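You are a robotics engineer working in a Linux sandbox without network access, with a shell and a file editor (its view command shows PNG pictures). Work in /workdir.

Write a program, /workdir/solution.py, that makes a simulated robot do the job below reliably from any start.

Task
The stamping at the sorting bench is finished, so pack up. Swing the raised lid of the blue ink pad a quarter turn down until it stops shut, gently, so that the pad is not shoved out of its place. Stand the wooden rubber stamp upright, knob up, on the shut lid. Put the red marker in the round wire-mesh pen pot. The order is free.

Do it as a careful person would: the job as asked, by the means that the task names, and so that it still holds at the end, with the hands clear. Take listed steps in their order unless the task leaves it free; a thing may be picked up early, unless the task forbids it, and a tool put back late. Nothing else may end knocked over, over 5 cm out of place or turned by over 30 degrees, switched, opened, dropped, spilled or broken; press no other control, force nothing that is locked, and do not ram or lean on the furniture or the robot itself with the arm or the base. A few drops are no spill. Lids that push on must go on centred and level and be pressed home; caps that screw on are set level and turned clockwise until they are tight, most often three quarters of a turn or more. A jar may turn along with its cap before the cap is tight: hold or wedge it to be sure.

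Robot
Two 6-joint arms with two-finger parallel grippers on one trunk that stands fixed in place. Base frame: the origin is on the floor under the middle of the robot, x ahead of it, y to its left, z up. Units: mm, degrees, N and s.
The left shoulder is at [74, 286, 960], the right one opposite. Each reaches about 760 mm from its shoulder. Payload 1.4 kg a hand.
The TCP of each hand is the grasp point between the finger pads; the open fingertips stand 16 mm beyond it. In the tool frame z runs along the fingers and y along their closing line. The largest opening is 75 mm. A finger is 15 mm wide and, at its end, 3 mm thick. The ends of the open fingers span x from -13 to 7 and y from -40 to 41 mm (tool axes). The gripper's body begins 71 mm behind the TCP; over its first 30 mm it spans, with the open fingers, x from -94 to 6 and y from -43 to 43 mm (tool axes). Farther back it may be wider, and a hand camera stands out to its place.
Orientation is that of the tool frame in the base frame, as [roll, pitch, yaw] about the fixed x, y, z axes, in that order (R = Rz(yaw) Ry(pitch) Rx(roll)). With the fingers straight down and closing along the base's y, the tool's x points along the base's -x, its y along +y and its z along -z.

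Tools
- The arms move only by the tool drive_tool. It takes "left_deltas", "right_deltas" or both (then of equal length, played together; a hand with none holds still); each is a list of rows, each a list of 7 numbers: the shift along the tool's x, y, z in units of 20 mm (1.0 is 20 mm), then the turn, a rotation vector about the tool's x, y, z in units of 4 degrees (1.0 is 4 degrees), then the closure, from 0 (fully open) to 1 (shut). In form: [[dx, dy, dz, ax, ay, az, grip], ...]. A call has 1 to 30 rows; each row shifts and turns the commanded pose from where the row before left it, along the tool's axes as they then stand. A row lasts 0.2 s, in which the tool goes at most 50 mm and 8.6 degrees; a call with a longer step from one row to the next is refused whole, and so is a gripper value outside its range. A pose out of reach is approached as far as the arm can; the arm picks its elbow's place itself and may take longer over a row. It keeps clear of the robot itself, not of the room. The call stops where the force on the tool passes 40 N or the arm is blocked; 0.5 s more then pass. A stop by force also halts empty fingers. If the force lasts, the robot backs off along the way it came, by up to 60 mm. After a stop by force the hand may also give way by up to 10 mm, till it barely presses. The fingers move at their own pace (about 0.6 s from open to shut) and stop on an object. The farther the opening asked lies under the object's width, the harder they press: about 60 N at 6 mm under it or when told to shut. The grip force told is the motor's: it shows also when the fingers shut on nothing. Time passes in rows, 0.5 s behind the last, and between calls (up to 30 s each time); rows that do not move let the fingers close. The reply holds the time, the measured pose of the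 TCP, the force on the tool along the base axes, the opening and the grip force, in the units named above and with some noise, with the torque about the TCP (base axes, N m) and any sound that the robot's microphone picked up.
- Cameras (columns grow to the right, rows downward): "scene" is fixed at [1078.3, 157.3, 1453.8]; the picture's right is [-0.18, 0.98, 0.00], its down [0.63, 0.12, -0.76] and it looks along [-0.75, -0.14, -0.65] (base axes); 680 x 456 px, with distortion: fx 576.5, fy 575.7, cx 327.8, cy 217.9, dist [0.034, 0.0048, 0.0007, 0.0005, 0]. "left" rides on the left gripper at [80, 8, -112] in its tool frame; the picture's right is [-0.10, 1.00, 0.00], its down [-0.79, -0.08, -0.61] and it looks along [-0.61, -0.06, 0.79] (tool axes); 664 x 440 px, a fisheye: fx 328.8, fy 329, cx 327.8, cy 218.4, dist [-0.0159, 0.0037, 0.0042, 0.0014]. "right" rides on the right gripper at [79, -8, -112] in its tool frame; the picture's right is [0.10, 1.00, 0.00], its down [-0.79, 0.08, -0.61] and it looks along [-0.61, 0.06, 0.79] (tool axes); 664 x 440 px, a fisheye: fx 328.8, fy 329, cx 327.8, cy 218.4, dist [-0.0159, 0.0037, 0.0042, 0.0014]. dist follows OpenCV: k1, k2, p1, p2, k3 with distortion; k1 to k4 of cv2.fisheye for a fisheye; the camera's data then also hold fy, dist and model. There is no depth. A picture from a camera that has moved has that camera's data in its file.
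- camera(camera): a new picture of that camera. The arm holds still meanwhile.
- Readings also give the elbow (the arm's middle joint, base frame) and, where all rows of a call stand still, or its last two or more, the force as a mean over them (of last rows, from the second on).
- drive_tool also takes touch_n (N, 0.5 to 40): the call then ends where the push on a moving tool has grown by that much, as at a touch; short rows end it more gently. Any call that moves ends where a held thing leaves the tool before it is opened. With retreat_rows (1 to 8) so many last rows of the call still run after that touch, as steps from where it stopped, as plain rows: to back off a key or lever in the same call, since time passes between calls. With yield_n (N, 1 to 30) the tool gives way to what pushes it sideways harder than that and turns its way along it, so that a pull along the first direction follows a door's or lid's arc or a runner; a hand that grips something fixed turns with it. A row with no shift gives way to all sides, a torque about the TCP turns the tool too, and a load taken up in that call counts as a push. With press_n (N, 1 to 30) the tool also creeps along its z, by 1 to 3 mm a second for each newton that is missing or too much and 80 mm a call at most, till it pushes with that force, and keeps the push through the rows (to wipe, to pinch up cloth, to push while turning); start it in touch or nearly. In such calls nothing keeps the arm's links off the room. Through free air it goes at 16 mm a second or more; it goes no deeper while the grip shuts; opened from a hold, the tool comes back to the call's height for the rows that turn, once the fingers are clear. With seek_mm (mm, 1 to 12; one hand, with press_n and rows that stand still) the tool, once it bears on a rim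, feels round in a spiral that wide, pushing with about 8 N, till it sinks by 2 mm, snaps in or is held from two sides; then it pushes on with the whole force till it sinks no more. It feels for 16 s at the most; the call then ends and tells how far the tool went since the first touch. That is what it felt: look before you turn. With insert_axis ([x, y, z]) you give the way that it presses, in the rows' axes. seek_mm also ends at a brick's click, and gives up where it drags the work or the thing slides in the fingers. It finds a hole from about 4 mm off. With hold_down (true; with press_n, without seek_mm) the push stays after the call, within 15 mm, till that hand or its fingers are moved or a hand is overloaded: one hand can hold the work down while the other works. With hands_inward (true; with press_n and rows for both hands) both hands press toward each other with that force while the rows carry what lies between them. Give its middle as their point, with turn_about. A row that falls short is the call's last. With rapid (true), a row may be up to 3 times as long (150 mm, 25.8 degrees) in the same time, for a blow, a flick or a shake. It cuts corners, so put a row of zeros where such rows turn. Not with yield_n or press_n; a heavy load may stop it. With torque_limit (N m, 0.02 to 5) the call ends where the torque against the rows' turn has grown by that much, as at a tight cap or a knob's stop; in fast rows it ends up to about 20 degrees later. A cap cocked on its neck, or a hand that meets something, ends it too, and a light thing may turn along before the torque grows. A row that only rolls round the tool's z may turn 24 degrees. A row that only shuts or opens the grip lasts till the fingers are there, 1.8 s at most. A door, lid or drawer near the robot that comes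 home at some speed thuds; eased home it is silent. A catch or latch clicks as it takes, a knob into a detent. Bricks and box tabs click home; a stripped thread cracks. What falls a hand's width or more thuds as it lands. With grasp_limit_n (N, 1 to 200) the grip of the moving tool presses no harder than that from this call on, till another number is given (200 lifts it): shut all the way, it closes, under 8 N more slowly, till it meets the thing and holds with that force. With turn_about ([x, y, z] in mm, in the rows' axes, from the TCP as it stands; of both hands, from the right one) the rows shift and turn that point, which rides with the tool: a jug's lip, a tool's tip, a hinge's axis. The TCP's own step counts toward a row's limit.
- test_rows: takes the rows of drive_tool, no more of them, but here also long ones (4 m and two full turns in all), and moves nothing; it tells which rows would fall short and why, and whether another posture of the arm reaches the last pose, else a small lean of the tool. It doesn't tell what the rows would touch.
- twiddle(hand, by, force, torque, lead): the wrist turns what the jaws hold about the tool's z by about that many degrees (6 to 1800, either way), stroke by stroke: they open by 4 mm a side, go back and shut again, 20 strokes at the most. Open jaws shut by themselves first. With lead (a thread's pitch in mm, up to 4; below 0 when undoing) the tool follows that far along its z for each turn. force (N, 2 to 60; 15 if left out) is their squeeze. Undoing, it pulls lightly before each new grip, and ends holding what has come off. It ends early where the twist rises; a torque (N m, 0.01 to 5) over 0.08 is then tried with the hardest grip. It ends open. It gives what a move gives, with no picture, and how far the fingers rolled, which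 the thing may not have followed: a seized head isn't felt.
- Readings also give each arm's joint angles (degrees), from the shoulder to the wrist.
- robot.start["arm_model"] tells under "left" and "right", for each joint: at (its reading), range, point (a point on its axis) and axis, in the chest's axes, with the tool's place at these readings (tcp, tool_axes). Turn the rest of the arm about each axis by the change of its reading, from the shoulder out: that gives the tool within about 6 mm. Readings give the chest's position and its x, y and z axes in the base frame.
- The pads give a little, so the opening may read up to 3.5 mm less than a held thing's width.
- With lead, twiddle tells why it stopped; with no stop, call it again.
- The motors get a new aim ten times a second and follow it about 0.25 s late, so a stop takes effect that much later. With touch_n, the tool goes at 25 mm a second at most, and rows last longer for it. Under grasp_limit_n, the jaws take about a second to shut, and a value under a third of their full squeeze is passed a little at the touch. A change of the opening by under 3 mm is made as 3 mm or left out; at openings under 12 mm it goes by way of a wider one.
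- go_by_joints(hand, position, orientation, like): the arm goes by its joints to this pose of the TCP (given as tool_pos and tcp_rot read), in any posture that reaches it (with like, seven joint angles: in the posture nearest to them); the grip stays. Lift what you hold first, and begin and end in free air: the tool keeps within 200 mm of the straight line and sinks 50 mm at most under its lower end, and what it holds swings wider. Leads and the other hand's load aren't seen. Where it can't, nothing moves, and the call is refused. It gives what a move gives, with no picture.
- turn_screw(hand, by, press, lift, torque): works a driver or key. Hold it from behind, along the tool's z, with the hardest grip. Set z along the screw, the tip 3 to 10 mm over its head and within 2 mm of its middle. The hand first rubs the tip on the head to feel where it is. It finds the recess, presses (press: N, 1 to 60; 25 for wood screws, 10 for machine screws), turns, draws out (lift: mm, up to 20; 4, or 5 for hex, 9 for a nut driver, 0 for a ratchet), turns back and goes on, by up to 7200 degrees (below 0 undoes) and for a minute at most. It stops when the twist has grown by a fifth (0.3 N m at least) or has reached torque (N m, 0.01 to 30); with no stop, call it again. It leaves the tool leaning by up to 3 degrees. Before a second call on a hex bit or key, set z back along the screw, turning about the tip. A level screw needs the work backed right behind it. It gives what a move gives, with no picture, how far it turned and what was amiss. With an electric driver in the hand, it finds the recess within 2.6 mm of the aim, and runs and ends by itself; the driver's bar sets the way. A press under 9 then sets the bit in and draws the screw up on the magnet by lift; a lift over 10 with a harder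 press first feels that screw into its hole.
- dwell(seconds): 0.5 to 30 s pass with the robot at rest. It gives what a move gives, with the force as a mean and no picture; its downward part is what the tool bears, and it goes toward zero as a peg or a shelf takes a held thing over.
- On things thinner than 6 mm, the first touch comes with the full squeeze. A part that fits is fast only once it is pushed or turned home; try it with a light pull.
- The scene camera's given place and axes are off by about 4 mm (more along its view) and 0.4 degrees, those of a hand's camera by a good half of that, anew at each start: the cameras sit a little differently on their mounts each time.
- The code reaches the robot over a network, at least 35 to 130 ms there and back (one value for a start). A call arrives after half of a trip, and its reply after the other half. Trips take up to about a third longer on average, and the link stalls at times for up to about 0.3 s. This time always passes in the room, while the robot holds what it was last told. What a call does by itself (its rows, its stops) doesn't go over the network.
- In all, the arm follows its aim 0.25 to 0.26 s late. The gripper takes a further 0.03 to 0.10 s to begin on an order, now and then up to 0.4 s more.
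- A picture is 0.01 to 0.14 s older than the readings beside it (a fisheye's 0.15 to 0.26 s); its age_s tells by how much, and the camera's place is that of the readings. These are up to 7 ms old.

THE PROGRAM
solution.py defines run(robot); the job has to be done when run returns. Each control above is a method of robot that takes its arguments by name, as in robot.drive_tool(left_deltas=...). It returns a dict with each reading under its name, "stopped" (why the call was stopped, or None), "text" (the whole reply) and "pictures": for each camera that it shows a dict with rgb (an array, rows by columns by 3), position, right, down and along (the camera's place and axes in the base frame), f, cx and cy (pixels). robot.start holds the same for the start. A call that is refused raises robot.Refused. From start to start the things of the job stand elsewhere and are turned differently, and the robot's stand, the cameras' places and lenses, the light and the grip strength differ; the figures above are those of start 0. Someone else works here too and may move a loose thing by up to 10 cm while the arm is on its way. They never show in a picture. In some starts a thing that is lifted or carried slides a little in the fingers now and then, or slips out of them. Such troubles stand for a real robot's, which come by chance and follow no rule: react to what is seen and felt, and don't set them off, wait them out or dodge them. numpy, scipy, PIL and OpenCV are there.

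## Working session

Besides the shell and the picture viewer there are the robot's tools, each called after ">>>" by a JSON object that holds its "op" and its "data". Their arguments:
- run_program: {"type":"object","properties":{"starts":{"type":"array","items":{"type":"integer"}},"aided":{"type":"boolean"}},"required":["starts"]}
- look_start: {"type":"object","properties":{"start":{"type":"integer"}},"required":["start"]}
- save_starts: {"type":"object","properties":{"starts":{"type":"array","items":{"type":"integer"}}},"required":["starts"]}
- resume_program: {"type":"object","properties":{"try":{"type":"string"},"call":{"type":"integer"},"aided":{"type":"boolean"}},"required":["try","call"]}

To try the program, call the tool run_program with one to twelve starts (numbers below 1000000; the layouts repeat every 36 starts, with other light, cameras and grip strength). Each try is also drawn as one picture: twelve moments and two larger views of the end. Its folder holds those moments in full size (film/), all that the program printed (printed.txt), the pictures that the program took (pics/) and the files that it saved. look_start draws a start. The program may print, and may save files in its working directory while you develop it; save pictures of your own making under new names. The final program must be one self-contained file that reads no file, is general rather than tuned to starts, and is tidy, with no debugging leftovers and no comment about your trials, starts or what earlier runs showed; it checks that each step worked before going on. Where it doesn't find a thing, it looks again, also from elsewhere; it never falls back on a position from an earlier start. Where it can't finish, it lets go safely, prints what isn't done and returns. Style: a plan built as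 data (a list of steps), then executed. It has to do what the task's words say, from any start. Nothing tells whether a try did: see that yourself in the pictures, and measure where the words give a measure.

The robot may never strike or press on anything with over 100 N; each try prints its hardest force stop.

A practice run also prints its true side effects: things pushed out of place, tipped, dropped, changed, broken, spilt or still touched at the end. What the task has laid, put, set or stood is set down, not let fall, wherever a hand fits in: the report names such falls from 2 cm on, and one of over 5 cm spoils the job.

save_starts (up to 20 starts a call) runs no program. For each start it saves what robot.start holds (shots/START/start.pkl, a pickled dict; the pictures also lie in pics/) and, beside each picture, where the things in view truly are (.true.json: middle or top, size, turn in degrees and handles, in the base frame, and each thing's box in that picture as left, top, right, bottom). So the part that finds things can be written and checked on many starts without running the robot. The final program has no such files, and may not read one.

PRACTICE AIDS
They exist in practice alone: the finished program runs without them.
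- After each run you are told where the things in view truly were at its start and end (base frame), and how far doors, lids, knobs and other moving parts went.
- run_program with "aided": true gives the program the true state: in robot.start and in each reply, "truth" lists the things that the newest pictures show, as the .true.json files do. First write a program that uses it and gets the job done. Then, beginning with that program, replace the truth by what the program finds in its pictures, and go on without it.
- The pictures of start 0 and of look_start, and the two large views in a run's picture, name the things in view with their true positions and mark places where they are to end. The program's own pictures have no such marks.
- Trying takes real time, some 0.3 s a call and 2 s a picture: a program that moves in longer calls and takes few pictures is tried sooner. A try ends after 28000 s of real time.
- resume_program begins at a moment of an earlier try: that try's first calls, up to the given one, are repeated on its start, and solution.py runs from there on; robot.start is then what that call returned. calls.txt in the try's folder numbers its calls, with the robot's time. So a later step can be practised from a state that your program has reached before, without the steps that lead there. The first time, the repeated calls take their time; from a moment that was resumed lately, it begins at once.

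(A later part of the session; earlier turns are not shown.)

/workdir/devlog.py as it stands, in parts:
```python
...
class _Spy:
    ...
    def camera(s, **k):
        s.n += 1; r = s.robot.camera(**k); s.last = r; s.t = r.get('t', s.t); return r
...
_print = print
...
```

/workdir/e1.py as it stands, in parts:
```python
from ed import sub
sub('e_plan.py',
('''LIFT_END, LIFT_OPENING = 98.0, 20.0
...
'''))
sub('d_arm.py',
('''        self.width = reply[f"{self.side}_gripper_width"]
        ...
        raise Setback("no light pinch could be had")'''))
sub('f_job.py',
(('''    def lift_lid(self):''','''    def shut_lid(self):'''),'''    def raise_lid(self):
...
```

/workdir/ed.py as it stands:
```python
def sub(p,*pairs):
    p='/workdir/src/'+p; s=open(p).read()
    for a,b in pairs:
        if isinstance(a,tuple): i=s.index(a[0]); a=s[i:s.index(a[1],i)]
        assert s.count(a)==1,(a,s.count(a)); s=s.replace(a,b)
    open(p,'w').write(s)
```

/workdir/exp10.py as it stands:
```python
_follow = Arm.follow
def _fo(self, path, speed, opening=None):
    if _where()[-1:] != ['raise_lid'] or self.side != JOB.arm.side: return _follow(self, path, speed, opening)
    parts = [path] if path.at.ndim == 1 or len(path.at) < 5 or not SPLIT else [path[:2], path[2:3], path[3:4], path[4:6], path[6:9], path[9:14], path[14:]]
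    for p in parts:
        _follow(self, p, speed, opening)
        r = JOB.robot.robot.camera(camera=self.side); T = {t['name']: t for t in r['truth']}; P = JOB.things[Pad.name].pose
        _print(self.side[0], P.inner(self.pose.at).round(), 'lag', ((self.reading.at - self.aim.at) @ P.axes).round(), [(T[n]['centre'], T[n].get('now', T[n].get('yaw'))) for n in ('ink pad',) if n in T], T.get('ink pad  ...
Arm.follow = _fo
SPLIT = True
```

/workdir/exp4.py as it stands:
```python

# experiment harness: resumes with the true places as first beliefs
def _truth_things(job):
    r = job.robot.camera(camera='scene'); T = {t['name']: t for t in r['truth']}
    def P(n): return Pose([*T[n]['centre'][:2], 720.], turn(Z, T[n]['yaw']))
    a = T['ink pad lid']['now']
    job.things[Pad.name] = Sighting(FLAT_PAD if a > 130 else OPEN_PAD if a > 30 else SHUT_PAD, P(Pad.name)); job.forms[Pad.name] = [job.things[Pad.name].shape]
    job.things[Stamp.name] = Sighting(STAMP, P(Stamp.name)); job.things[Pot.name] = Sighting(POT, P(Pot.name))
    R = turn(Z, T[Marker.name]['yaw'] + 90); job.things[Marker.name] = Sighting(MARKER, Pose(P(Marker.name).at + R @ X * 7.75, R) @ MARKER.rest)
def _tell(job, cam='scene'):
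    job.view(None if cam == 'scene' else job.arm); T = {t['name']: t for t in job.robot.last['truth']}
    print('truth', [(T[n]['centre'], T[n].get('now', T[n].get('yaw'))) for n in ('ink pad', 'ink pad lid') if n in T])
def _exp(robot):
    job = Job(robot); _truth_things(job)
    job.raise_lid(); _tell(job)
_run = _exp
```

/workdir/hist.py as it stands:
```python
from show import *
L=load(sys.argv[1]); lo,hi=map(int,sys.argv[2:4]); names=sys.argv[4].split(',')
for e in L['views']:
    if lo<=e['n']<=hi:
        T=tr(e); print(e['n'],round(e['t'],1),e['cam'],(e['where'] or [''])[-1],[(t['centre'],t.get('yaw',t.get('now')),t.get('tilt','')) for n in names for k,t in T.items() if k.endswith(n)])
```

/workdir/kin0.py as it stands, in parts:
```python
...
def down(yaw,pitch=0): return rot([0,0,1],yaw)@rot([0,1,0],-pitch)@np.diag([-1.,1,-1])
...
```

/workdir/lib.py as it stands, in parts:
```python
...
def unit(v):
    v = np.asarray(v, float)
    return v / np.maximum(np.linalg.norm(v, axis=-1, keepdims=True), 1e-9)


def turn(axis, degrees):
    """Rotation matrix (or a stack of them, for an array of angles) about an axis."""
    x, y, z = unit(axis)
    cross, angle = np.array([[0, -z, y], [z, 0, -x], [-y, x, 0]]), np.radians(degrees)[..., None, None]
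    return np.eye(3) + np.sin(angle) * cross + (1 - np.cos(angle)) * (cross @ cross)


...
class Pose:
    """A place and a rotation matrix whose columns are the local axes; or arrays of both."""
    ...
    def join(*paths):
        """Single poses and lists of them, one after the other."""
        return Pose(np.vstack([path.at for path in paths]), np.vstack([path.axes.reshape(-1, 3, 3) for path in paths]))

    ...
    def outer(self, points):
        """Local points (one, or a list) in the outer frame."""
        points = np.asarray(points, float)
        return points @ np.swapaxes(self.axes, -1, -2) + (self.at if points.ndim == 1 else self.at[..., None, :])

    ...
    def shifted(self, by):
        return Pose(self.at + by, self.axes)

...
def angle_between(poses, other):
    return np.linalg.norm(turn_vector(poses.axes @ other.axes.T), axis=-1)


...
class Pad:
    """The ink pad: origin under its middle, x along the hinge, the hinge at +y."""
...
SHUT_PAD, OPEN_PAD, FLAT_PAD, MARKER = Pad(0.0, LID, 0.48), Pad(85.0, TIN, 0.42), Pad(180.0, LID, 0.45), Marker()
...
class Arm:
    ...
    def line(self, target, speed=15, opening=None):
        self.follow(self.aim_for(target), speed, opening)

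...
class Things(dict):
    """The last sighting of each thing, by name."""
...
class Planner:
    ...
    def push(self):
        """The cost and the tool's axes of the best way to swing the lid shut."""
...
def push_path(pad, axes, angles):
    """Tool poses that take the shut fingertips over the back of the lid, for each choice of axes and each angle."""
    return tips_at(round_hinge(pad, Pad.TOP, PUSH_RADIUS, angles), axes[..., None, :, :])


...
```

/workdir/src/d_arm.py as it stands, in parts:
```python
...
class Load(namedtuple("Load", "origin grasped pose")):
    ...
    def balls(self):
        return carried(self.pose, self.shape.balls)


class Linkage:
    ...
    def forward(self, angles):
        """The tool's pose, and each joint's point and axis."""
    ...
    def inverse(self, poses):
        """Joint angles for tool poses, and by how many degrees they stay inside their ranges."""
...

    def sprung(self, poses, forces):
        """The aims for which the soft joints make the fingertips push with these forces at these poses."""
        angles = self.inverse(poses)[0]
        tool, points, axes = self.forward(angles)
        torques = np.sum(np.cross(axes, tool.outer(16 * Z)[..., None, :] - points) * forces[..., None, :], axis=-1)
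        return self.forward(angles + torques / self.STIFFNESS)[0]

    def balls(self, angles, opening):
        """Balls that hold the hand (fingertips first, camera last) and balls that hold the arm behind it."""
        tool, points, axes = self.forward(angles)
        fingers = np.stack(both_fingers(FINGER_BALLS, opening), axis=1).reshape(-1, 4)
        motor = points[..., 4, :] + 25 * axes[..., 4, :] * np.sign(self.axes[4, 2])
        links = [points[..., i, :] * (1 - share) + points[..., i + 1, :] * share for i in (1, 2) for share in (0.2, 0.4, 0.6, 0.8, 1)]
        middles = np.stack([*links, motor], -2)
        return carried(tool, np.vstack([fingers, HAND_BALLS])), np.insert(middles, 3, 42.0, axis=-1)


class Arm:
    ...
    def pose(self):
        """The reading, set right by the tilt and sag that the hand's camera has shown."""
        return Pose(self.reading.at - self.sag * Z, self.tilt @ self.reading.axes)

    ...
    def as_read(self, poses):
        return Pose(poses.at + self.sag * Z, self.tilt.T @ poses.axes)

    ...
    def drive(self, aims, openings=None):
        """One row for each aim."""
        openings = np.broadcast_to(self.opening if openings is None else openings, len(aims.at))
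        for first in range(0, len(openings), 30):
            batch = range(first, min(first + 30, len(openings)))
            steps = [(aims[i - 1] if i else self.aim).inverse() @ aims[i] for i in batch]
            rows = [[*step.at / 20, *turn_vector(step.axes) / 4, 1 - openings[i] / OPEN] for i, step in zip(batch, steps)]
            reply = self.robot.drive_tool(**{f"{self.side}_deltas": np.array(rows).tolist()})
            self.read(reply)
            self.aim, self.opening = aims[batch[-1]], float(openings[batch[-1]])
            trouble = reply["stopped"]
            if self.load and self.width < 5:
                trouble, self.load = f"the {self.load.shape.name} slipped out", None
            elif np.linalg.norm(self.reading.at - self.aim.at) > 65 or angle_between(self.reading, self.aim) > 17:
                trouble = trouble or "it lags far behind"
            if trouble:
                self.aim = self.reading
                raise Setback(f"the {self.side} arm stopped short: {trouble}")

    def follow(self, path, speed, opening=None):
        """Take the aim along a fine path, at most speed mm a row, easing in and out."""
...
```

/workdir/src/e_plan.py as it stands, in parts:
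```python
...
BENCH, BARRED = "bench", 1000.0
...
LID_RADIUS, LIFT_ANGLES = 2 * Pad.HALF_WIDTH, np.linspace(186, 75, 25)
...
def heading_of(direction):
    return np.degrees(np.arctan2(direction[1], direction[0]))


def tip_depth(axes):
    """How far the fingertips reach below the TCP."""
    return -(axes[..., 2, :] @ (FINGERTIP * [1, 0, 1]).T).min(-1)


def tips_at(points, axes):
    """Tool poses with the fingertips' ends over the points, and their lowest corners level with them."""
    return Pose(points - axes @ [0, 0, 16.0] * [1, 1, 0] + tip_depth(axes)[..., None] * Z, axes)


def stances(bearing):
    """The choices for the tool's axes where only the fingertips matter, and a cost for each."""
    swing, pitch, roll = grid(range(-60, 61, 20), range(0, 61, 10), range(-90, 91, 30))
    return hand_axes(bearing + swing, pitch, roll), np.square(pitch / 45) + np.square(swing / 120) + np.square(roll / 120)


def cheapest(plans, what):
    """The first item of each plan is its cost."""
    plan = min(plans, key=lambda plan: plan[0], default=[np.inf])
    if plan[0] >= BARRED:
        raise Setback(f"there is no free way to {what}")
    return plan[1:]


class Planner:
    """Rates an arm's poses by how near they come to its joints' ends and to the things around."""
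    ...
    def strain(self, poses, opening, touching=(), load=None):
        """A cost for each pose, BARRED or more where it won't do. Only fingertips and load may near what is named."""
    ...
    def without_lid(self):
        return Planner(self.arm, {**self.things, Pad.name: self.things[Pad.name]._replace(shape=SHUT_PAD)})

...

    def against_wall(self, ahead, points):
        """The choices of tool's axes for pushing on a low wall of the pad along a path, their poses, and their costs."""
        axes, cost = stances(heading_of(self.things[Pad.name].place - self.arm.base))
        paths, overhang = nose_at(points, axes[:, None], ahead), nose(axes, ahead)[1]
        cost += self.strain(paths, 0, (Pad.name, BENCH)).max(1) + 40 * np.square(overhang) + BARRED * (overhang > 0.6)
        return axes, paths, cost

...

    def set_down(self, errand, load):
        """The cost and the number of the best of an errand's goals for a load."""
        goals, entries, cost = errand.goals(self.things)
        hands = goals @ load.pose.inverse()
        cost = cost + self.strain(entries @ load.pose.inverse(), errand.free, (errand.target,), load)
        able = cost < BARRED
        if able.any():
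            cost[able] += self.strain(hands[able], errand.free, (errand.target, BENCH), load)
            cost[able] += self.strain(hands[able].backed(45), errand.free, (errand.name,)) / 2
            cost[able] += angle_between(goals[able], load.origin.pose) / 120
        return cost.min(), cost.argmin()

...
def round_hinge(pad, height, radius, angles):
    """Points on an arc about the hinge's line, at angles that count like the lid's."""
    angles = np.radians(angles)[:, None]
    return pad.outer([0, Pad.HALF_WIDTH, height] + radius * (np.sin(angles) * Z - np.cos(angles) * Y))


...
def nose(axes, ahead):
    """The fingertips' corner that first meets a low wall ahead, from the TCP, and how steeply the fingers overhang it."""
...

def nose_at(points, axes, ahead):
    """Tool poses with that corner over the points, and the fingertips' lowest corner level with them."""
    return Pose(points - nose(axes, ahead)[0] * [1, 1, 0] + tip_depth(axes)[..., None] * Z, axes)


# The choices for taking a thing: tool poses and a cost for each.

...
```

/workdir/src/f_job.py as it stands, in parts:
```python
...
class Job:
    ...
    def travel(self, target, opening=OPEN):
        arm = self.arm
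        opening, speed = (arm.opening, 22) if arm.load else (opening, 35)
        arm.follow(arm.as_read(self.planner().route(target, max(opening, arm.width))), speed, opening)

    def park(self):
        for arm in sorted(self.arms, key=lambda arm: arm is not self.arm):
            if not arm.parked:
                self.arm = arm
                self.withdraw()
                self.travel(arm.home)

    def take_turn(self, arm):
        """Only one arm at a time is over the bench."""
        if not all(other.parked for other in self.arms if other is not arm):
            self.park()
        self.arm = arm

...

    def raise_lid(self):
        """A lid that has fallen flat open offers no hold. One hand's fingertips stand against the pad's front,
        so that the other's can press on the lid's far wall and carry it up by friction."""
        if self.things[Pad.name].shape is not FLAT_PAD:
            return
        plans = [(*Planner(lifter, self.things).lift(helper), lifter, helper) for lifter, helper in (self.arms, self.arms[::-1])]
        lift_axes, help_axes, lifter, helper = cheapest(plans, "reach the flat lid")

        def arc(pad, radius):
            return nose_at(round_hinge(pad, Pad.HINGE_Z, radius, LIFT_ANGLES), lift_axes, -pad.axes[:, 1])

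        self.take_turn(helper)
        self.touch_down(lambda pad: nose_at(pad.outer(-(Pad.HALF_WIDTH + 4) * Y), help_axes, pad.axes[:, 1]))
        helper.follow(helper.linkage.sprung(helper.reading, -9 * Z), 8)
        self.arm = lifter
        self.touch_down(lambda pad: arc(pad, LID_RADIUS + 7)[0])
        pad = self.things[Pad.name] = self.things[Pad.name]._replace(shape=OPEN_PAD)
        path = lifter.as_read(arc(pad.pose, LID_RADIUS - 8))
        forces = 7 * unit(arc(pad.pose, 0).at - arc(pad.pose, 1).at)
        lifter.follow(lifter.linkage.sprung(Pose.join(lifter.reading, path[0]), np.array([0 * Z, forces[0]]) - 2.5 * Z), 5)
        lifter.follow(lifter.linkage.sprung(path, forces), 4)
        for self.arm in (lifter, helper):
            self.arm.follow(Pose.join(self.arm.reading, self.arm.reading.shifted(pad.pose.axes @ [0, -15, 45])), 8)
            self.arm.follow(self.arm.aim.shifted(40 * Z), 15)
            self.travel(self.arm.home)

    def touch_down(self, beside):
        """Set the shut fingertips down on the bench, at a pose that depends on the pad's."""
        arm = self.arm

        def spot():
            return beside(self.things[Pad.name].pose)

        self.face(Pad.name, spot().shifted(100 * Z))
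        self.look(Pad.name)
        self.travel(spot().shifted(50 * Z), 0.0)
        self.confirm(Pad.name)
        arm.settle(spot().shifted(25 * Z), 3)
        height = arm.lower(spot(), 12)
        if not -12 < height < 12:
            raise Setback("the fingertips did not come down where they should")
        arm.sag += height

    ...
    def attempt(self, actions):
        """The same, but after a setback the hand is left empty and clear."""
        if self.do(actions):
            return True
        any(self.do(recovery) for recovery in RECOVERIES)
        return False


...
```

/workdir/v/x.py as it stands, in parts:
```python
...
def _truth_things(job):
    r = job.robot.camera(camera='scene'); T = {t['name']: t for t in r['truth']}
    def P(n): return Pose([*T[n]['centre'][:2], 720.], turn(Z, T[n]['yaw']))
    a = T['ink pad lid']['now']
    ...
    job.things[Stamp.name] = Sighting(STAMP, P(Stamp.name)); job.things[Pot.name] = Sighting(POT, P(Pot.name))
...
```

```bash
cd /workdir; export OMP_NUM_THREADS=1 OPENBLAS_NUM_THREADS=1; python - <<'EOF'
from ed import sub
sub('d_arm.py',
(("    def sprung(self","    def balls(self, angles"),'''    def sprung(self, poses, ways, force, give):
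        """The aims for which the soft joints make the fingertips push these ways at these poses:
        with that force, or with less where the arm would give by more than so many mm."""
        angles = self.inverse(poses)[0]
        tool, points, axes = self.forward(angles)
        levers = np.sum(np.cross(axes, tool.outer(16 * Z)[..., None, :] - points) * ways[..., None, :], axis=-1)
        softness = np.sum(levers * np.radians(levers / self.STIFFNESS), axis=-1, keepdims=True)
        return self.forward(angles + np.minimum(force, give / softness) * levers / self.STIFFNESS)[0]

'''))
sub('e_plan.py',
(("    def against_wall(self","    def set_down(self"),'''    def hold(self):
        """The cost and the tool's axes of the best way to hold the pad down."""
        pad = self.things[Pad.name]
        axes, cost = stances(heading_of(pad.place - self.arm.base))
        cost += self.strain(hold_pose(pad.pose, axes), 0, (Pad.name, BENCH))
        return cost.min(), axes[cost.argmin()]

    def lift(self, holder):
        """The cost of the best way to raise a flat lid, the tool's axes for it, and those of the arm that holds the pad."""
        pad, linkage = self.things[Pad.name], self.arm.linkage
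        axes, cost = stances(heading_of(pad.place - self.arm.base))
        paths, overhang = lift_path(pad.pose, axes[:, None], LID_RADIUS)[:, ::8], nose(axes, -pad.pose.axes[:, 1])[1]
        cost += self.without_lid().strain(paths, 0, (Pad.name, BENCH)).max(1) + 40 * np.square(overhang) + BARRED * (overhang > 0.6)
        plans = [(np.inf, None, None)]
        for i in np.argsort(cost)[:24:4]:
            if cost[i] < BARRED:
                swept = np.concatenate(linkage.balls(linkage.inverse(paths[i])[0], 0), axis=1).reshape(-1, 4)
                hold_cost, hold_axes = Planner(holder, {**self.things, Pad.name: pad._replace(shape=OPEN_PAD)}, swept).hold()
                plans.append((cost[i] + hold_cost, axes[i], hold_axes))
        return min(plans, key=lambda plan: plan[0])

'''),
(("def nose_at(points","# The choices for taking a thing"),'''def lift_path(pad, axes, radius):
    """Tool poses that take that corner round the hinge, from the far wall of a flat lid."""
    corners = round_hinge(pad, Pad.HINGE_Z, radius, LIFT_ANGLES)
    return Pose(corners - nose(axes, -pad.axes[:, 1])[0] * [1, 1, 0] + tip_depth(axes)[..., None] * Z, axes)


def hold_pose(pad, axes):
    return tips_at(pad.outer([0, -16, Pad.FELT_Z]), axes)


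'''))
sub('f_job.py',(("    def raise_lid(self):","    def touch_down("),'''    def raise_lid(self):
        """A lid that has fallen flat open offers no hold. One hand keeps the pad in its place,
        so that the other's fingertips can press on the lid's far wall and carry it up by friction."""
        if self.things[Pad.name].shape is not FLAT_PAD:
            return
        plans = [(*Planner(lifter, self.things).lift(holder), lifter, holder) for lifter, holder in (self.arms, self.arms[::-1])]
        lift_axes, hold_axes, lifter, holder = cheapest(plans, "reach the flat lid")
        self.take_turn(holder)
        self.touch_down(lambda pad: hold_pose(pad, hold_axes))
        holder.follow(holder.linkage.sprung(holder.reading, -Z, 7, 32), 8)
        self.arm = lifter
        self.touch_down(lambda pad: lift_path(pad, lift_axes, LID_RADIUS + 7)[0])
        pad = self.things[Pad.name] = self.things[Pad.name]._replace(shape=OPEN_PAD)
        arc, hinge = (lifter.as_read(lift_path(pad.pose, lift_axes, radius)) for radius in (LID_RADIUS - 10, 0))
        aims = lifter.linkage.sprung(arc, unit(hinge.at - arc.at), 5, 15)
        lifter.follow(Pose.join(lifter.reading, aims[0]).shifted(-10 * Z), 5)
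        lifter.follow(aims, 4)
        for self.arm in (lifter, holder):
            self.arm.follow(Pose.join(self.arm.reading, self.arm.reading.shifted(pad.pose.axes @ [0, -20, 45])), 8)
            self.arm.follow(self.arm.aim.shifted(40 * Z), 15)
            self.travel(self.arm.home)

'''),("fingertips down on the bench, at a pose","fingertips down at a pose"))
EOF
cat exp4.py exp10.py > v/x.py; ./mk.sh v/x.py; cat v/bench_pad_w6.txt
```

```text
/workdir/lib.py:451: RuntimeWarning: invalid value encountered in divide
  return values[:, :len(bins)] @ weights / weights.sum() * values[:, len(bins):].mean(1) ** 2
```

>>> {"op": "resume_program", "data": {"try": "011_start19", "call": 18, "aided": true}}

```text
start 19: the program ran to its end; ended at 140 s after 58 calls; force stops 0; side effects: none; picture: runs/033_start19/film.png
truly, at the start (base frame, mm): ink pad lid middle [500.0, -94.0, 764.0], turned to 85.0 degrees (shut 0.0, open 180.0); rubber stamp middle [351.0, -317.0, 759.0], turned 153.0 degrees; ink pad middle [500.0, -133.0, 726.0], turned 0.0 degrees; red marker middle [515.0, 55.0, 727.0], turned -90.0 degrees; pen pot middle [347.0, 146.0, 769.0], turned 17.0 degrees; marker cap middle [581.0, 55.0, 727.0], turned -90.0 degrees
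truly, at the end (base frame, mm): ink pad lid middle [560.0, -144.0, 765.0], turned to 82.7 degrees (shut 0.0, open 180.0); rubber stamp middle [351.0, -317.0, 759.0], turned 153.0 degrees; ink pad middle [565.0, -182.0, 726.0], turned 8.0 degrees; red marker middle [515.0, 55.0, 727.0], turned -90.0 degrees; pen pot middle [347.0, 146.0, 769.0], turned 17.0 degrees
truly, parts that move: ink pad lid turns from 0 (shut) to 180 (open) degrees: 85 at the start, 82.7 to 180 on the way, 82.7 at the end; large catalogue cover turns from 0 (shut) to 178 (open) degrees: -0 at the start, -0 to -0 on the way, -0 at the end
r [ -6. -22.  25.] lag [22.  3. 29.] [([564.0, -176.0, 726.0], 9.0)] 180.0
l [  1. 114.  14.] lag [ 9. 16. -2.] [([564.0, -176.0, 726.0], 9.0)] 180.0
l [ -1. 114.  15.] lag [  9.  17. -15.] [([564.0, -176.0, 726.0], 9.0)] 180.0
l [ -3. 113.  17.] lag [  8.  17. -18.] [([564.0, -176.0, 726.0], 9.0)] 179.4
l [ -4. 113.  22.] lag [  9.  18. -17.] [([564.0, -177.0, 726.0], 9.0)] 175.8
l [ -6. 111.  28.] lag [ 11.  20. -17.] [([564.0, -178.0, 726.0], 9.0)] 170.8
l [-16. 111.  26.] lag [  8.  22. -21.] [([564.0, -178.0, 726.0], 9.0)] 172.2
l [-16. 108.  34.] lag [  6.  22. -19.] [([564.0, -179.0, 726.0], 9.0)] 166.5
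l [ 1. 33. 94.] lag [11. -7. 27.] [([566.0, -182.0, 726.0], 8.0)] 82.8
l [  3.  15. 146.] lag [2. 2. 7.] [([566.0, -182.0, 726.0], 8.0)] 82.7
l [  2.  17. 170.] lag [ 1.  4. -9.] [([566.0, -182.0, 726.0], 8.0)] 82.7
r [  2. -40.  59.] lag [ -2.  -1. -11.] [([565.0, -182.0, 726.0], 8.0)] 82.7
r [  3. -40. 100.] lag [ -1.  -1. -10.] [([565.0, -182.0, 726.0], 8.0)] 82.7
#45 t140 truth [([565.0, -182.0, 726.0], 8.0), ([560.0, -144.0, 765.0], 82.7)]
```

```bash
cd /workdir; export OMP_NUM_THREADS=1 OPENBLAS_NUM_THREADS=1; python - <<'EOF'
from ed import sub
sub('f_job.py',("(LID_RADIUS - 10, 0))","(LID_RADIUS - V[0], 0))"),("unit(hinge.at - arc.at), 5, 15)","unit(hinge.at - arc.at), V[1], V[2])"))
EOF
cat > exp12.py <<'EOF'
VARIANTS = [(10, 5, 15), (25, 0, 1), (17, 2.5, 10)]
def _state(job):
    r = job.robot.robot.camera(camera='scene'); T = {t['name']: t for t in r['truth']}
    return np.array(T['ink pad']['centre']), T['ink pad']['yaw'], T['ink pad lid']['now']
def _knock(job):
    _truth_things(job); pad = job.things[Pad.name]
    if pad.shape is not OPEN_PAD: return
    mirror = Things({**job.things, Pad.name: pad._replace(pose=pad.pose @ Pose([0, 72, 0], turn(Z, 180)))})
    axes, arm = cheapest([(*Planner(arm, mirror).push(), arm) for arm in job.arms], "knock")
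    job.take_turn(arm); path = push_path(mirror[Pad.name].pose, axes, np.linspace(132, 60, 10)); job.things[Pad.name] = pad._replace(shape=SHUT_PAD)
    job.travel(path[0].shifted(60 * Z), 0.); arm.follow(arm.as_read(path), 8); arm.line(arm.pose.shifted(60 * Z)); job.park()
def _exp(robot):
    global V
    job = Job(robot)
    for V in VARIANTS:
        job.attempt([(_knock,)]); a = _state(job)
        if a[2] < 170: job.attempt([(_knock,)]); a = _state(job)
        if a[2] < 170: _print('not flat', a[2]); break
        _truth_things(job); n = job.robot.n; job.attempt([(Job.raise_lid,)]); job.park(); b = _state(job)
        _print(V, '#', n, 'lid', b[2], 'pad', ((b[0] - a[0]) @ turn(Z, a[1]))[:2].round(), (b[1] - a[1] + 180) % 360 - 180)
_run = _exp
EOF
cat exp4.py exp12.py > v/x.py; ./mk.sh v/x.py; cat v/bench_pad_w6.txt;  ps aux | grep bench.py | head -3 | cut -c1-100
```

```text
/workdir/lib.py:451: RuntimeWarning: invalid value encountered in divide
  return values[:, :len(bins)] @ weights / weights.sum() * values[:, len(bins):].mean(1) ** 2
multiprocessing.pool.RemoteTraceback: 
"""
Traceback (most recent call last):
  File "/workdir/bench.py", line 21, in one
    return dict(key=key,n=e['n'],scene=e['cam']=='scene',shape=sn(sh),share=share,pos=pos.score if pos else 0,form=form,far=far,where=e['where'][-1],err=pos and pos.offset(t))
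                                                                                                                                      ~~~~~~~~~~^^^^
IndexError: list index out of range
"""

The above exception was the direct cause of the following exception:

Traceback (most recent call last):
  File "/workdir/bench.py", line 30, in <module>
    R=[r for r in Pool(2).map(one,[*entries(),*shots()][::every],4) if r]; pickle.dump(R,open(f'v/b_{sys.argv[1]}_{sys.argv[2]}.pkl','wb')); report(R)
                  ~~~~~~~~~~~^^^^^^^^^^^^^^^^^^^^^^^^^^^^^^^^^^^^^^
IndexError: list index out of range
agent     5790  0.0  0.0   4324  2668 ?        S    20:18   0:00 grep bench.py
```

>>> {"op": "run_program", "data": {"starts": [0,7,9,16], "aided": true}}

```text
start 0: the program ran to its end; ended at 244 s after 132 calls; force stops 0; side effects: none; picture: runs/034_start0/film.png
truly, at the start (base frame, mm): ink pad lid middle [424.0, -157.0, 764.0], turned to 85.0 degrees (shut 0.0, open 180.0); rubber stamp middle [567.0, -231.0, 759.0], turned 124.0 degrees; ink pad middle [463.0, -162.0, 726.0], turned 83.0 degrees; red marker middle [565.0, 55.0, 727.0], turned -90.0 degrees; pen pot middle [427.0, 309.0, 769.0], turned -148.0 degrees
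truly, at the end (base frame, mm): ink pad lid middle [372.0, -157.0, 723.0], turned to 180.0 degrees (shut 0.0, open 180.0); rubber stamp middle [567.0, -231.0, 759.0], turned 124.0 degrees; ink pad middle [443.0, -170.0, 726.0], turned 80.0 degrees; red marker middle [565.0, 55.0, 727.0], turned -90.0 degrees; pen pot middle [427.0, 309.0, 769.0], turned -148.0 degrees
truly, parts that move: ink pad lid turns from 0 (shut) to 180 (open) degrees: 85 at the start, 85 to 180 on the way, 180 at the end
#41 t74 setback: the fingertips did not come down where they should
(10, 5, 15) # 8 lid 180.0 pad [-4.  7.] -2.0
#81 t146 setback: the fingertips did not come down where they should
(25, 0, 1) # 48 lid 180.0 pad [0. 0.] 0.0
#121 t219 setback: the fingertips did not come down where they should
(17, 2.5, 10) # 89 lid 180.0 pad [-7. 11.] -1.0

start 7: the program ran to its end; ended at 110 s after 59 calls; force stops 0; side effects: none; picture: runs/034_start7/film.png
truly, at the start (base frame, mm): ink pad lid middle [457.0, -124.0, 764.0], turned to 85.0 degrees (shut 0.0, open 180.0); rubber stamp middle [328.0, -165.0, 759.0], turned 150.0 degrees; ink pad middle [418.0, -126.0, 726.0], turned -87.0 degrees; red marker middle [465.0, 5.0, 727.0], turned -90.0 degrees; pen pot middle [500.0, 90.0, 769.0], turned 180.0 degrees; marker cap middle [531.0, 5.0, 727.0], turned -90.0 degrees
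truly, at the end (base frame, mm): ink pad lid middle [417.0, -128.0, 733.0], turned to -0.0 degrees (shut 0.0, open 180.0); rubber stamp middle [328.0, -165.0, 759.0], turned 150.0 degrees; ink pad middle [417.0, -128.0, 726.0], turned -87.0 degrees; red marker middle [465.0, 5.0, 727.0], turned -90.0 degrees; pen pot middle [500.0, 90.0, 769.0], turned 180.0 degrees
truly, parts that move: ink pad lid turns from 0 (shut) to 180 (open) degrees: 85 at the start, -0 to 180 on the way, -0 at the end
(10, 5, 15) # 10 lid -0.0 pad [ 2. -2.] 0.0
not flat -0.0

start 9: the program ran to its end; ended at 81 s after 44 calls; force stops 0; side effects: ink pad is still touched; picture: runs/034_start9/film.png
truly, at the start (base frame, mm): ink pad lid middle [495.0, -55.0, 764.0], turned to 85.0 degrees (shut 0.0, open 180.0); rubber stamp middle [314.0, -197.0, 759.0], turned -63.0 degrees; ink pad middle [496.0, -94.0, 726.0], turned 2.0 degrees; red marker middle [465.0, 105.0, 727.0], turned -90.0 degrees; pen pot middle [389.0, 275.0, 769.0], turned 102.0 degrees; marker cap middle [532.0, 105.0, 727.0], turned -90.0 degrees
truly, at the end (base frame, mm): ink pad lid middle [496.0, -60.0, 764.0], turned to 77.5 degrees (shut 0.0, open 180.0); rubber stamp middle [314.0, -197.0, 759.0], turned -63.0 degrees; ink pad middle [498.0, -94.0, 726.0], turned 3.0 degrees; red marker middle [465.0, 105.0, 727.0], turned -90.0 degrees; pen pot middle [389.0, 275.0, 769.0], turned 102.0 degrees; marker cap middle [532.0, 105.0, 727.0], turned -90.0 degrees; oblong transfer offcut middle [700.0, -227.0, 725.0], its own corners [[685.0, -202.0, 724.0], [687.0, -254.0, 724.0], [715.0, -253.0, 724.0], [713.0, -201.0, 724.0]], 100% lying open; cut-out transfer middle [723.0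, -211.0, 725.0], its own corners [[697.0, -186.0, 724.0], [697.0, -235.0, 726.0], [749.0, -217.0, 724.0], [749.0, -204.0, 724.0]], 100% lying open; oblong clear tub middle [699.0, 41.0, 754.0], turned -92.0 degrees; pointed transfer offcut middle [736.0, -261.0, 724.0], its own corners [[721.0, -251.0, 724.0], [721.0, -251.0, 724.0], [747.0, -273.0, 724.0], [750.0, -252.0, 724.0]], 100% lying open; coral bowl middle [864.0, -111.0, 763.0], turned -90.0 degrees; blank grey slip middle [693.0, -443.0, 731.0], its own corners [[681.0, -416.0, 730.0], [684.0, -471.0, 730.0], [705.0, -470.0, 730.0], [702.0, -415.0, 729.0]], 100% lying open; low clear tub middle [875.0, 46.0, 750.0], turned -90.0 degrees; yellow note middle [872.0, -338.0, 726.0], its own corners [[835.0, -324.0, 725.0], [858.0, -375.0, 728.0], [909.0, -353.0, 729.0], [886.0, -301.0, 727.0]], 100% lying open; transfer sheet middle [819.0, -419.0, 728.0], its own corners [[650.0, -331.0, 724.0], [849.0, -608.0, 730.0], [989.0, -507.0, 727.0], [790.0, -231.0, 724.0]], 100% lying open
truly, parts that move: ink pad lid turns from 0 (shut) to 180 (open) degrees: 85 at the start, 77.5 to 180 on the way, 77.5 at the end
#43 t81 setback: there is no free way to move the left hand
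Traceback (most recent call last):
  File "solution.py", line 1526, in run
    try: _run(_Spy(robot))
         ~~~~^^^^^^^^^^^^^
  File "solution.py", line 1563, in _exp
    _truth_things(job); n = job.robot.n; job.attempt([(Job.raise_lid,)]); job.park(); b = _state(job)
                                                                          ~~~~~~~~^^
  File "solution.py", line 1085, in park
    self.travel(arm.home)
    ~~~~~~~~~~~^^^^^^^^^^
  File "solution.py", line 1078, in travel
    arm.follow(arm.as_read(self.planner().route(target, max(opening, arm.width))), speed, opening)
                           ~~~~~~~~~~~~~~~~~~~~^^^^^^^^^^^^^^^^^^^^^^^^^^^^^^^^^
  File "solution.py", line 892, in route
    return cheapest(options, f"move the {self.arm.side} hand")[0]
           ~~~~~~~~^^^^^^^^^^^^^^^^^^^^^^^^^^^^^^^^^^^^^^^^^^^
  File "solution.py", line 831, in cheapest
    raise Setback(f"there is no free way to {what}")
<run_path>.Setback: there is no free way to move the left hand

start 16: the program ran to its end; ended at 259 s after 146 calls; force stops 0; side effects: ink pad was pushed out of place; picture: runs/034_start16/film.png
truly, at the start (base frame, mm): ink pad lid middle [546.0, -148.0, 764.0], turned to 85.0 degrees (shut 0.0, open 180.0); rubber stamp middle [427.0, -262.0, 759.0], turned 146.0 degrees; ink pad middle [572.0, -119.0, 726.0], turned 138.0 degrees; red marker middle [565.0, 55.0, 727.0], turned -90.0 degrees; pen pot middle [448.0, 184.0, 769.0], turned -180.0 degrees
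truly, at the end (base frame, mm): ink pad lid middle [585.0, -111.0, 723.0], turned to 180.0 degrees (shut 0.0, open 180.0); rubber stamp middle [427.0, -262.0, 759.0], turned 146.0 degrees; ink pad middle [634.0, -57.0, 726.0], turned 137.0 degrees; red marker middle [565.0, 55.0, 727.0], turned -90.0 degrees; pen pot middle [448.0, 184.0, 769.0], turned -180.0 degrees
truly, parts that move: ink pad lid turns from 0 (shut) to 180 (open) degrees: 85 at the start, 85 to 180 on the way, 180 at the end
(10, 5, 15) # 8 lid 180.0 pad [  2. -31.] 1.0
(25, 0, 1) # 55 lid 180.0 pad [ -5. -27.] -1.0
(17, 2.5, 10) # 98 lid 180.0 pad [ -2. -31.] -1.0
```

```bash
cd /workdir; export OMP_NUM_THREADS=1 OPENBLAS_NUM_THREADS=1; python show.py 34:0 moves 8 42 | cut -c1-130; python show.py 34:0 finds 8 42| cut -c1-170; echo; python show.py 34:16 moves 8 48| cut -c1-130; python show.py 34:16 finds 8 50| cut -c1-170; python hist.py 34:16 8 58 pad,lid
```

```text
9 30.6 r 28 touch_down/face/travel [435.5, -275.1, 847.7] lag [-0.4, -1.1, 1.5] 0.8 F [2, 0, 0] w 74.8  
11 34.0 r 5 raise_lid/touch_down/travel [478.4, -181.6, 801.2] lag [0.9, -0.5, 3.4] 0.5 F [-3, 1, 3] w 0.0  
13 37.7 r 3 raise_lid/touch_down/settle [479.8, -177.1, 778.0] lag [6.3, -1.8, 7.5] 1.2 F [-1, 0, 2] w 0.0  
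14 38.4 r 1 raise_lid/touch_down/settle [473.5, -175.9, 772.1] lag [5.0, -1.8, 6.4] 1.1 F [-2, -1, 2] w 0.0  
15 39.4 r 2 raise_lid/touch_down/lower [472.4, -175.5, 763.0] lag [3.2, -1.4, 5.3] 0.7 F [-2, 0, 2] w 0.0  
16 40.2 r 1 raise_lid/touch_down/lower [471.8, -175.7, 757.5] lag [1.3, -1.4, 4.8] 0.5 F [-4, 0, 3] w 0.0  
17 41.0 r 1 raise_lid/touch_down/lower [471.2, -176.0, 753.9] lag [-0.8, -1.5, 4.3] 0.3 F [-4, 0, 2] w 0.0  
18 41.8 r 1 raise_lid/touch_down/lower [472.7, -175.5, 750.7] lag [-0.8, -1.1, 4.1] 0.3 F [-3, 0, 2] w 0.0  
19 42.5 r 1 raise_lid/touch_down/lower [473.0, -175.2, 750.5] lag [-0.5, -0.8, 6.9] 0.4 F [-3, 0, 4] w 0.0  
20 43.3 r 1 raise_lid/touch_down/lower [473.8, -174.7, 750.4] lag [0.3, -0.3, 9.8] 0.4 F [-4, 0, 4] w 0.0  
21 44.0 r 1 raise_lid/touch_down/lower [474.8, -173.8, 750.0] lag [1.3, 0.6, 12.4] 0.8 F [-4, 0, 5] w 0.0  
22 44.8 r 1 raise_lid/touch_down/lower [475.4, -172.9, 749.6] lag [1.9, 1.5, 15.0] 1.1 F [-6, 0, 7] w 0.0  
23 45.8 r 2 raise_lid/touch_down/lower [475.9, -172.7, 750.9] lag [2.4, 1.7, 4.3] 1.2 F [-2, 0, 2] w 0.0  
24 47.3 r 5 attempt/do/raise_lid [475.7, -174.2, 749.0] lag [14.3, 10.2, 21.6] 4.4 F [2, 0, 6] w 0.0  
25 54.0 l 30 touch_down/face/travel [476.4, 260.9, 906.1] lag [0.6, 1.5, 3.7] 0.8 F [1, 0, 1] w 75.0  
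26 58.8 l 21 touch_down/face/travel [421.7, -33.5, 838.5] lag [1.3, 1.0, 4.3] 0.6 F [-2, 3, 1] w 75.0  
28 62.4 l 6 raise_lid/touch_down/travel [339.4, -133.6, 781.7] lag [-0.4, 4.2, 1.1] 0.7 F [-2, 4, 2] w 0.0  
30 65.8 l 3 raise_lid/touch_down/settle [340.8, -141.3, 757.6] lag [0.1, 2.3, 2.5] 0.2 F [-1, 3, 4] w 0.0  
31 66.6 l 1 raise_lid/touch_down/settle [340.9, -141.4, 757.9] lag [1.2, -1.3, 4.8] 0.6 F [-1, 1, 2] w 0.0  
32 67.4 l 1 raise_lid/touch_down/settle [340.5, -138.8, 756.5] lag [1.9, -2.2, 5.7] 0.8 F [-1, 0, 0] w 0.0  
33 68.4 l 2 raise_lid/touch_down/lower [339.4, -137.5, 748.2] lag [1.1, -1.4, 5.4] 0.5 F [-1, 1, 3] w 0.0  
34 69.1 l 1 raise_lid/touch_down/lower [339.1, -136.5, 741.3] lag [0.6, -0.3, 4.3] 0.5 F [-2, 2, 4] w 0.0  
35 69.9 l 1 raise_lid/touch_down/lower [338.6, -135.1, 735.7] lag [-0.2, 1.8, 2.3] 0.7 F [-4, 5, 5] w 0.0  
36 70.7 l 1 raise_lid/touch_down/lower [339.3, -136.5, 732.8] lag [-0.2, 1.8, 2.4] 0.5 F [-2, 3, 2] w 0.0  
37 71.4 l 1 raise_lid/touch_down/lower [339.4, -136.6, 730.6] lag [-0.1, 1.7, 3.2] 0.5 F [-2, 2, 2] w 0.0  
38 72.2 l 1 raise_lid/touch_down/lower [339.9, -137.5, 728.0] lag [0.4, 0.8, 3.6] 0.5 F [-2, 2, 3] w 0.0  
39 73.0 l 1 raise_lid/touch_down/lower [339.4, -136.6, 724.4] lag [-0.1, 1.7, 3.0] 0.5 F [-2, 3, 1] w 0.0  
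40 73.7 l 1 raise_lid/touch_down/lower [338.8, -136.8, 720.7] lag [-0.7, 1.5, 2.3] 0.4 F [-2, 4, 4] w 0.0  
41 74.5 l 1 raise_lid/touch_down/lower [338.8, -137.4, 718.1] lag [-0.7, 0.9, 2.7] 0.4 F [-2, 3, 3] w 0.0  
42 78.1 l 15 attempt/do/withdraw [338.2, -135.5, 837.7] lag [-1.3, 2.8, -9.7] 1.0 F [-2, 4, -3] w 0.0  
10 right touch_down/look again FLAT_PAD share 1.0 -> ('FLAT_PAD', [464, -168, 728], 1.23, 'tilt', 2.5, 'sag', 1.6) off 9 {'FLAT_PAD': 1.23} 
12 right touch_down/confirm again FLAT_PAD share 0.74 -> ('FLAT_PAD', [461, -163, 728], 1.3, 'tilt', 0.9, 'sag', 0.4) off 6 {'FLAT_PAD': 1.3} 
27 left touch_down/look again FLAT_PAD share 0.94 -> ('FLAT_PAD', [460, -167, 728], 1.31, 'tilt', 3.5, 'sag', -3.6) off 5 {'FLAT_PAD': 1.31} 
29 left touch_down/confirm again FLAT_PAD share 0.37 -> ('FLAT_PAD', [467, -176, 728], 0.72, 'tilt', 1.6, 'sag', 0.8) off 11 {'FLAT_PAD': 0.72} 

9 29.4 l 22 touch_down/face/travel [454.7, 5.9, 843.9] lag [-0.8, 3.5, 0.9] 0.8 F [-4, 3, 1] w 75.0  
11 33.3 l 7 raise_lid/touch_down/travel [571.2, -101.4, 800.4] lag [1.3, 1.3, 6.3] 0.7 F [-12, 8, 3] w 0.0  
13 37.0 l 3 raise_lid/touch_down/settle [575.6, -104.8, 771.0] lag [1.0, 0.7, 6.8] 0.8 F [-9, 5, 2] w 0.0  
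14 38.2 l 2 raise_lid/touch_down/lower [576.0, -104.0, 762.4] lag [1.4, 1.1, 6.2] 0.7 F [4, -2, 0] w 0.0  
15 39.0 l 1 raise_lid/touch_down/lower [574.4, -103.5, 754.7] lag [-0.1, 1.6, 4.4] 0.6 F [-5, 4, 2] w 0.0  
16 39.8 l 1 raise_lid/touch_down/lower [575.9, -104.3, 751.6] lag [0.8, 1.1, 4.7] 0.7 F [-11, 7, 3] w 0.0  
17 40.8 l 1 raise_lid/touch_down/lower [576.6, -104.6, 752.4] lag [1.6, 0.7, 8.5] 0.8 F [-5, 2, 2] w 0.0  
18 41.5 l 1 raise_lid/touch_down/lower [576.6, -104.9, 748.9] lag [2.1, 0.1, 8.0] 0.9 F [-10, 6, 3] w 0.0  
19 42.4 l 1 raise_lid/touch_down/lower [577.2, -104.9, 747.5] lag [3.1, -0.3, 9.6] 1.0 F [-1, 0, 2] w 0.0  
20 43.1 l 1 raise_lid/touch_down/lower [577.0, -104.8, 745.2] lag [2.9, -0.2, 10.3] 0.9 F [-4, 2, 2] w 0.0  
21 43.9 l 1 raise_lid/touch_down/lower [578.2, -106.0, 745.0] lag [4.1, -1.4, 13.1] 1.5 F [-8, 4, 3] w 0.0  
22 44.7 l 1 raise_lid/touch_down/lower [579.4, -108.3, 744.3] lag [5.3, -3.7, 15.4] 1.9 F [-14, 8, 6] w 0.0  
23 45.5 l 1 raise_lid/touch_down/lower [580.5, -108.3, 744.4] lag [6.4, -3.7, 18.5] 2.1 F [-6, 4, 4] w 0.0  
24 46.7 l 3 raise_lid/touch_down/lower [578.5, -107.3, 745.6] lag [4.4, -2.7, 4.2] 1.9 F [7, -4, -2] w 0.0  
25 48.3 l 5 attempt/do/raise_lid [577.3, -106.3, 743.7] lag [12.6, -11.0, 28.3] 4.7 F [-7, 4, 4] w 0.0  
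26 55.2 r 30 touch_down/face/travel [433.7, -274.8, 888.4] lag [-3.5, -2.4, 1.6] 0.6 F [-3, 0, -1] w 74.8  
27 58.6 r 14 touch_down/face/travel [515.4, -184.8, 839.9] lag [0.1, -1.7, 3.8] 0.7 F [-6, -3, 0] w 74.8  
29 61.6 r 3 raise_lid/touch_down/travel [490.4, -213.4, 787.9] lag [-0.1, 2.9, -3.0] 0.9 F [4, 1, -2] w 0.0  
31 64.6 r 3 raise_lid/touch_down/settle [495.2, -218.7, 770.3] lag [-3.1, 0.6, 3.0] 0.3 F [-8, -2, 1] w 0.0  
32 65.4 r 1 raise_lid/touch_down/settle [498.7, -217.0, 763.8] lag [-1.1, 0.3, 3.1] 0.1 F [-4, -1, 1] w 0.0  
33 66.4 r 2 raise_lid/touch_down/lower [500.7, -216.6, 758.7] lag [2.0, 0.6, 6.0] 0.5 F [-2, 0, 2] w 0.0  
34 67.3 r 2 raise_lid/touch_down/lower [500.0, -216.6, 752.2] lag [3.3, 0.7, 6.1] 0.5 F [1, 0, 2] w 0.0  
35 68.1 r 1 raise_lid/touch_down/lower [498.2, -216.6, 747.8] lag [3.2, 0.7, 6.2] 0.5 F [0, 0, 3] w 0.0  
36 68.9 r 1 raise_lid/touch_down/lower [497.4, -216.4, 744.5] lag [3.2, 1.0, 6.0] 0.5 F [1, 0, 2] w 0.0  
37 69.7 r 1 raise_lid/touch_down/lower [496.9, -216.7, 741.6] lag [3.1, 0.9, 6.1] 0.5 F [-4, -1, 4] w 0.0  
38 70.5 r 1 raise_lid/touch_down/lower [496.6, -217.1, 737.5] lag [2.8, 0.5, 5.0] 0.4 F [1, 0, 2] w 0.0  
39 71.3 r 1 raise_lid/touch_down/lower [497.2, -216.9, 735.3] lag [3.4, 0.7, 5.8] 0.6 F [1, -1, 2] w 0.0  
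40 72.1 r 1 raise_lid/touch_down/lower [497.2, -216.6, 734.9] lag [3.4, 1.0, 8.4] 0.6 F [0, 0, 5] w 0.0  
41 72.9 r 1 raise_lid/touch_down/lower [497.2, -216.5, 734.8] lag [3.4, 1.1, 11.3] 0.6 F [-1, 0, 6] w 0.0  
42 73.7 r 1 raise_lid/touch_down/lower [497.4, -216.5, 734.7] lag [3.6, 1.1, 14.2] 0.6 F [-2, 0, 7] w 0.0  
43 74.7 r 2 raise_lid/touch_down/lower [497.5, -216.7, 735.5] lag [3.7, 0.9, 3.8] 0.6 F [3, 1, 2] w 0.0  
44 77.3 r 10 attempt/do/raise_lid [508.7, -208.2, 735.1] lag [-10.6, -12.1, 3.2] 3.0 F [-9, -4, 5] w 0.0  
45 83.9 r 30 attempt/do/raise_lid [542.8, -164.3, 801.6] lag [-5.7, -10.2, 10.6] 1.9 F [-7, -4, 3] w 0.0  
46 84.7 r 1 attempt/do/raise_lid [544.8, -163.4, 801.3] lag [-5.4, -10.6, 10.4] 2.0 F [-9, -6, 4] w 0.0  
47 87.5 r 11 attempt/do/raise_lid [558.1, -149.6, 849.9] lag [-0.4, -0.8, 3.6] 0.6 F [-12, -6, -2] w 0.0  
48 88.9 r 4 attempt/do/raise_lid [558.5, -149.7, 889.9] lag [0.0, -0.9, 3.6] 0.7 F [-5, -3, -2] w 0.0  
10 left touch_down/look again FLAT_PAD share 1.0 -> ('FLAT_PAD', [565, -125, 728], 1.08, 'tilt', 1.5, 'sag', 1.1) off 8 {'FLAT_PAD': 1.08} 
12 left touch_down/confirm again FLAT_PAD share 0.73 -> ('FLAT_PAD', [571, -127, 728], 1.17, 'tilt', 2.1, 'sag', 0.6) off 6 {'FLAT_PAD': 1.17} 
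28 right touch_down/look again FLAT_PAD share 0.92 -> ('FLAT_PAD', [568, -122, 728], 1.32, 'tilt', 2.3, 'sag', 4.8) off 7 {'FLAT_PAD': 1.32} 
30 right touch_down/confirm again FLAT_PAD share 0.89 -> ('FLAT_PAD', [575, -122, 728], 1.38, 'tilt', 1.3, 'sag', -2.2) off 7 {'FLAT_PAD': 1.38} 
10 29.4 left look [([571.0, -120.0, 726.0], 138.0, 0), ([523.0, -174.0, 723.0], 180.0, ''), ([792.0, 278.0, 732.0], -90.0, 0)]
12 33.3 left confirm [([571.0, -120.0, 726.0], 138.0, 0), ([523.0, -174.0, 723.0], 180.0, ''), ([792.0, 278.0, 732.0], -90.0, 0)]
28 58.6 right look [([571.0, -120.0, 726.0], 138.0, 0), ([523.0, -174.0, 723.0], 180.0, '')]
30 61.6 right confirm [([571.0, -120.0, 726.0], 138.0, 0), ([523.0, -174.0, 723.0], 180.0, ''), ([792.0, 278.0, 732.0], -90.0, 0)]
57 116.3 left look [([590.0, -96.0, 726.0], 139.0, 0), ([543.0, -151.0, 723.0], 180.0, '')]
```

```bash
cd /workdir; export OMP_NUM_THREADS=1 OPENBLAS_NUM_THREADS=1; python - <<'EOF'
from ed import sub
sub('f_job.py',("holder.reading, -Z, 7, 32), 8)","holder.reading, -Z, V[3], V[4]), 8)"))
sub('d_arm.py',("self.aim.at) > 65 or angle_between(self.reading, self.aim) > 17","self.aim.at) > 145 or angle_between(self.reading, self.aim) > 27"))
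EOF
sed -i "s/where=e\['where'\]\[-1\]/where=(e['where'] or [''])[-1]/" bench.py
sed -i 's/^VARIANTS = .*/VARIANTS = [(10, 5, 15, 14, 90), (10, 3, 12, 14, 90), (12, 3, 12, 10, 65)]/; s/    return np.array(T\[.ink pad.\]\[.centre.\])/    return np.array(T["ink pad"]["centre"])/' exp12.py
cat exp4.py exp12.py > v/x.py; ./mk.sh v/x.py; python show.py 34:9 moves 38 44 | cut -c1-130
```

```text
38 66.6 l 3 raise_lid/touch_down/lower [500.6, 33.6, 736.9] lag [2.8, -3.6, 3.8] 0.7 F [0, 0, 1] w 0.0  
39 69.3 l 11 attempt/do/raise_lid [503.8, 18.7, 737.2] lag [0.8, 15.5, 2.4] 2.3 F [-5, 6, 4] w 0.0  
40 75.9 l 30 attempt/do/raise_lid [503.7, -58.5, 817.3] lag [6.2, -8.6, 25.3] 3.4 F [-6, 5, 3] w 0.0  
41 76.7 l 1 attempt/do/raise_lid [504.8, -61.4, 817.1] lag [7.0, -9.4, 25.3] 3.6 F [-5, 4, 3] w 0.0  
42 79.9 l 13 attempt/do/raise_lid [506.4, -80.4, 866.0] lag [0.9, 1.0, 3.9] 0.6 F [-8, 7, -1] w 0.0  
43 81.3 l 4 attempt/do/raise_lid [505.8, -80.9, 899.0] lag [0.3, 0.5, -3.1] 1.0 F [-1, 2, 2] w 0.0  {'left hand out of reach, appr
```

>>> {"op": "run_program", "data": {"starts": [16], "aided": true}}

```text
start 16: the program ran to its end; ended at 210 s after 110 calls; force stops 0; side effects: ink pad was pushed out of place; picture: runs/035_start16/film.png
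truly, at the start (base frame, mm): ink pad lid middle [546.0, -148.0, 764.0], turned to 85.0 degrees (shut 0.0, open 180.0); rubber stamp middle [427.0, -262.0, 759.0], turned 146.0 degrees; ink pad middle [572.0, -119.0, 726.0], turned 138.0 degrees; red marker middle [565.0, 55.0, 727.0], turned -90.0 degrees; pen pot middle [448.0, 184.0, 769.0], turned -180.0 degrees
truly, at the end (base frame, mm): ink pad lid middle [523.0, -246.0, 723.0], turned to 180.0 degrees (shut 0.0, open 180.0); rubber stamp middle [427.0, -262.0, 759.0], turned 146.0 degrees; ink pad middle [589.0, -215.0, 726.0], turned 115.0 degrees; red marker middle [565.0, 55.0, 727.0], turned -90.0 degrees; pen pot middle [448.0, 184.0, 769.0], turned -180.0 degrees
truly, parts that move: ink pad lid turns from 0 (shut) to 180 (open) degrees: 85 at the start, 76.2 to 180 on the way, 180 at the end
(10, 5, 15, 14, 90) # 8 lid 76.2 pad [ 1. -4.] 0.0
#77 t161 setback: the left arm stopped short: stopped in row 16 (left hand): the arm was blocked; the commanded pose is now the measured one
(10, 3, 12, 14, 90) # 61 lid 180.0 pad [-1.  0.] 0.0
#101 t198 setback: the fingertips did not come down where they should
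(12, 3, 12, 10, 65) # 82 lid 180.0 pad [-77.  61.] -23.0
```

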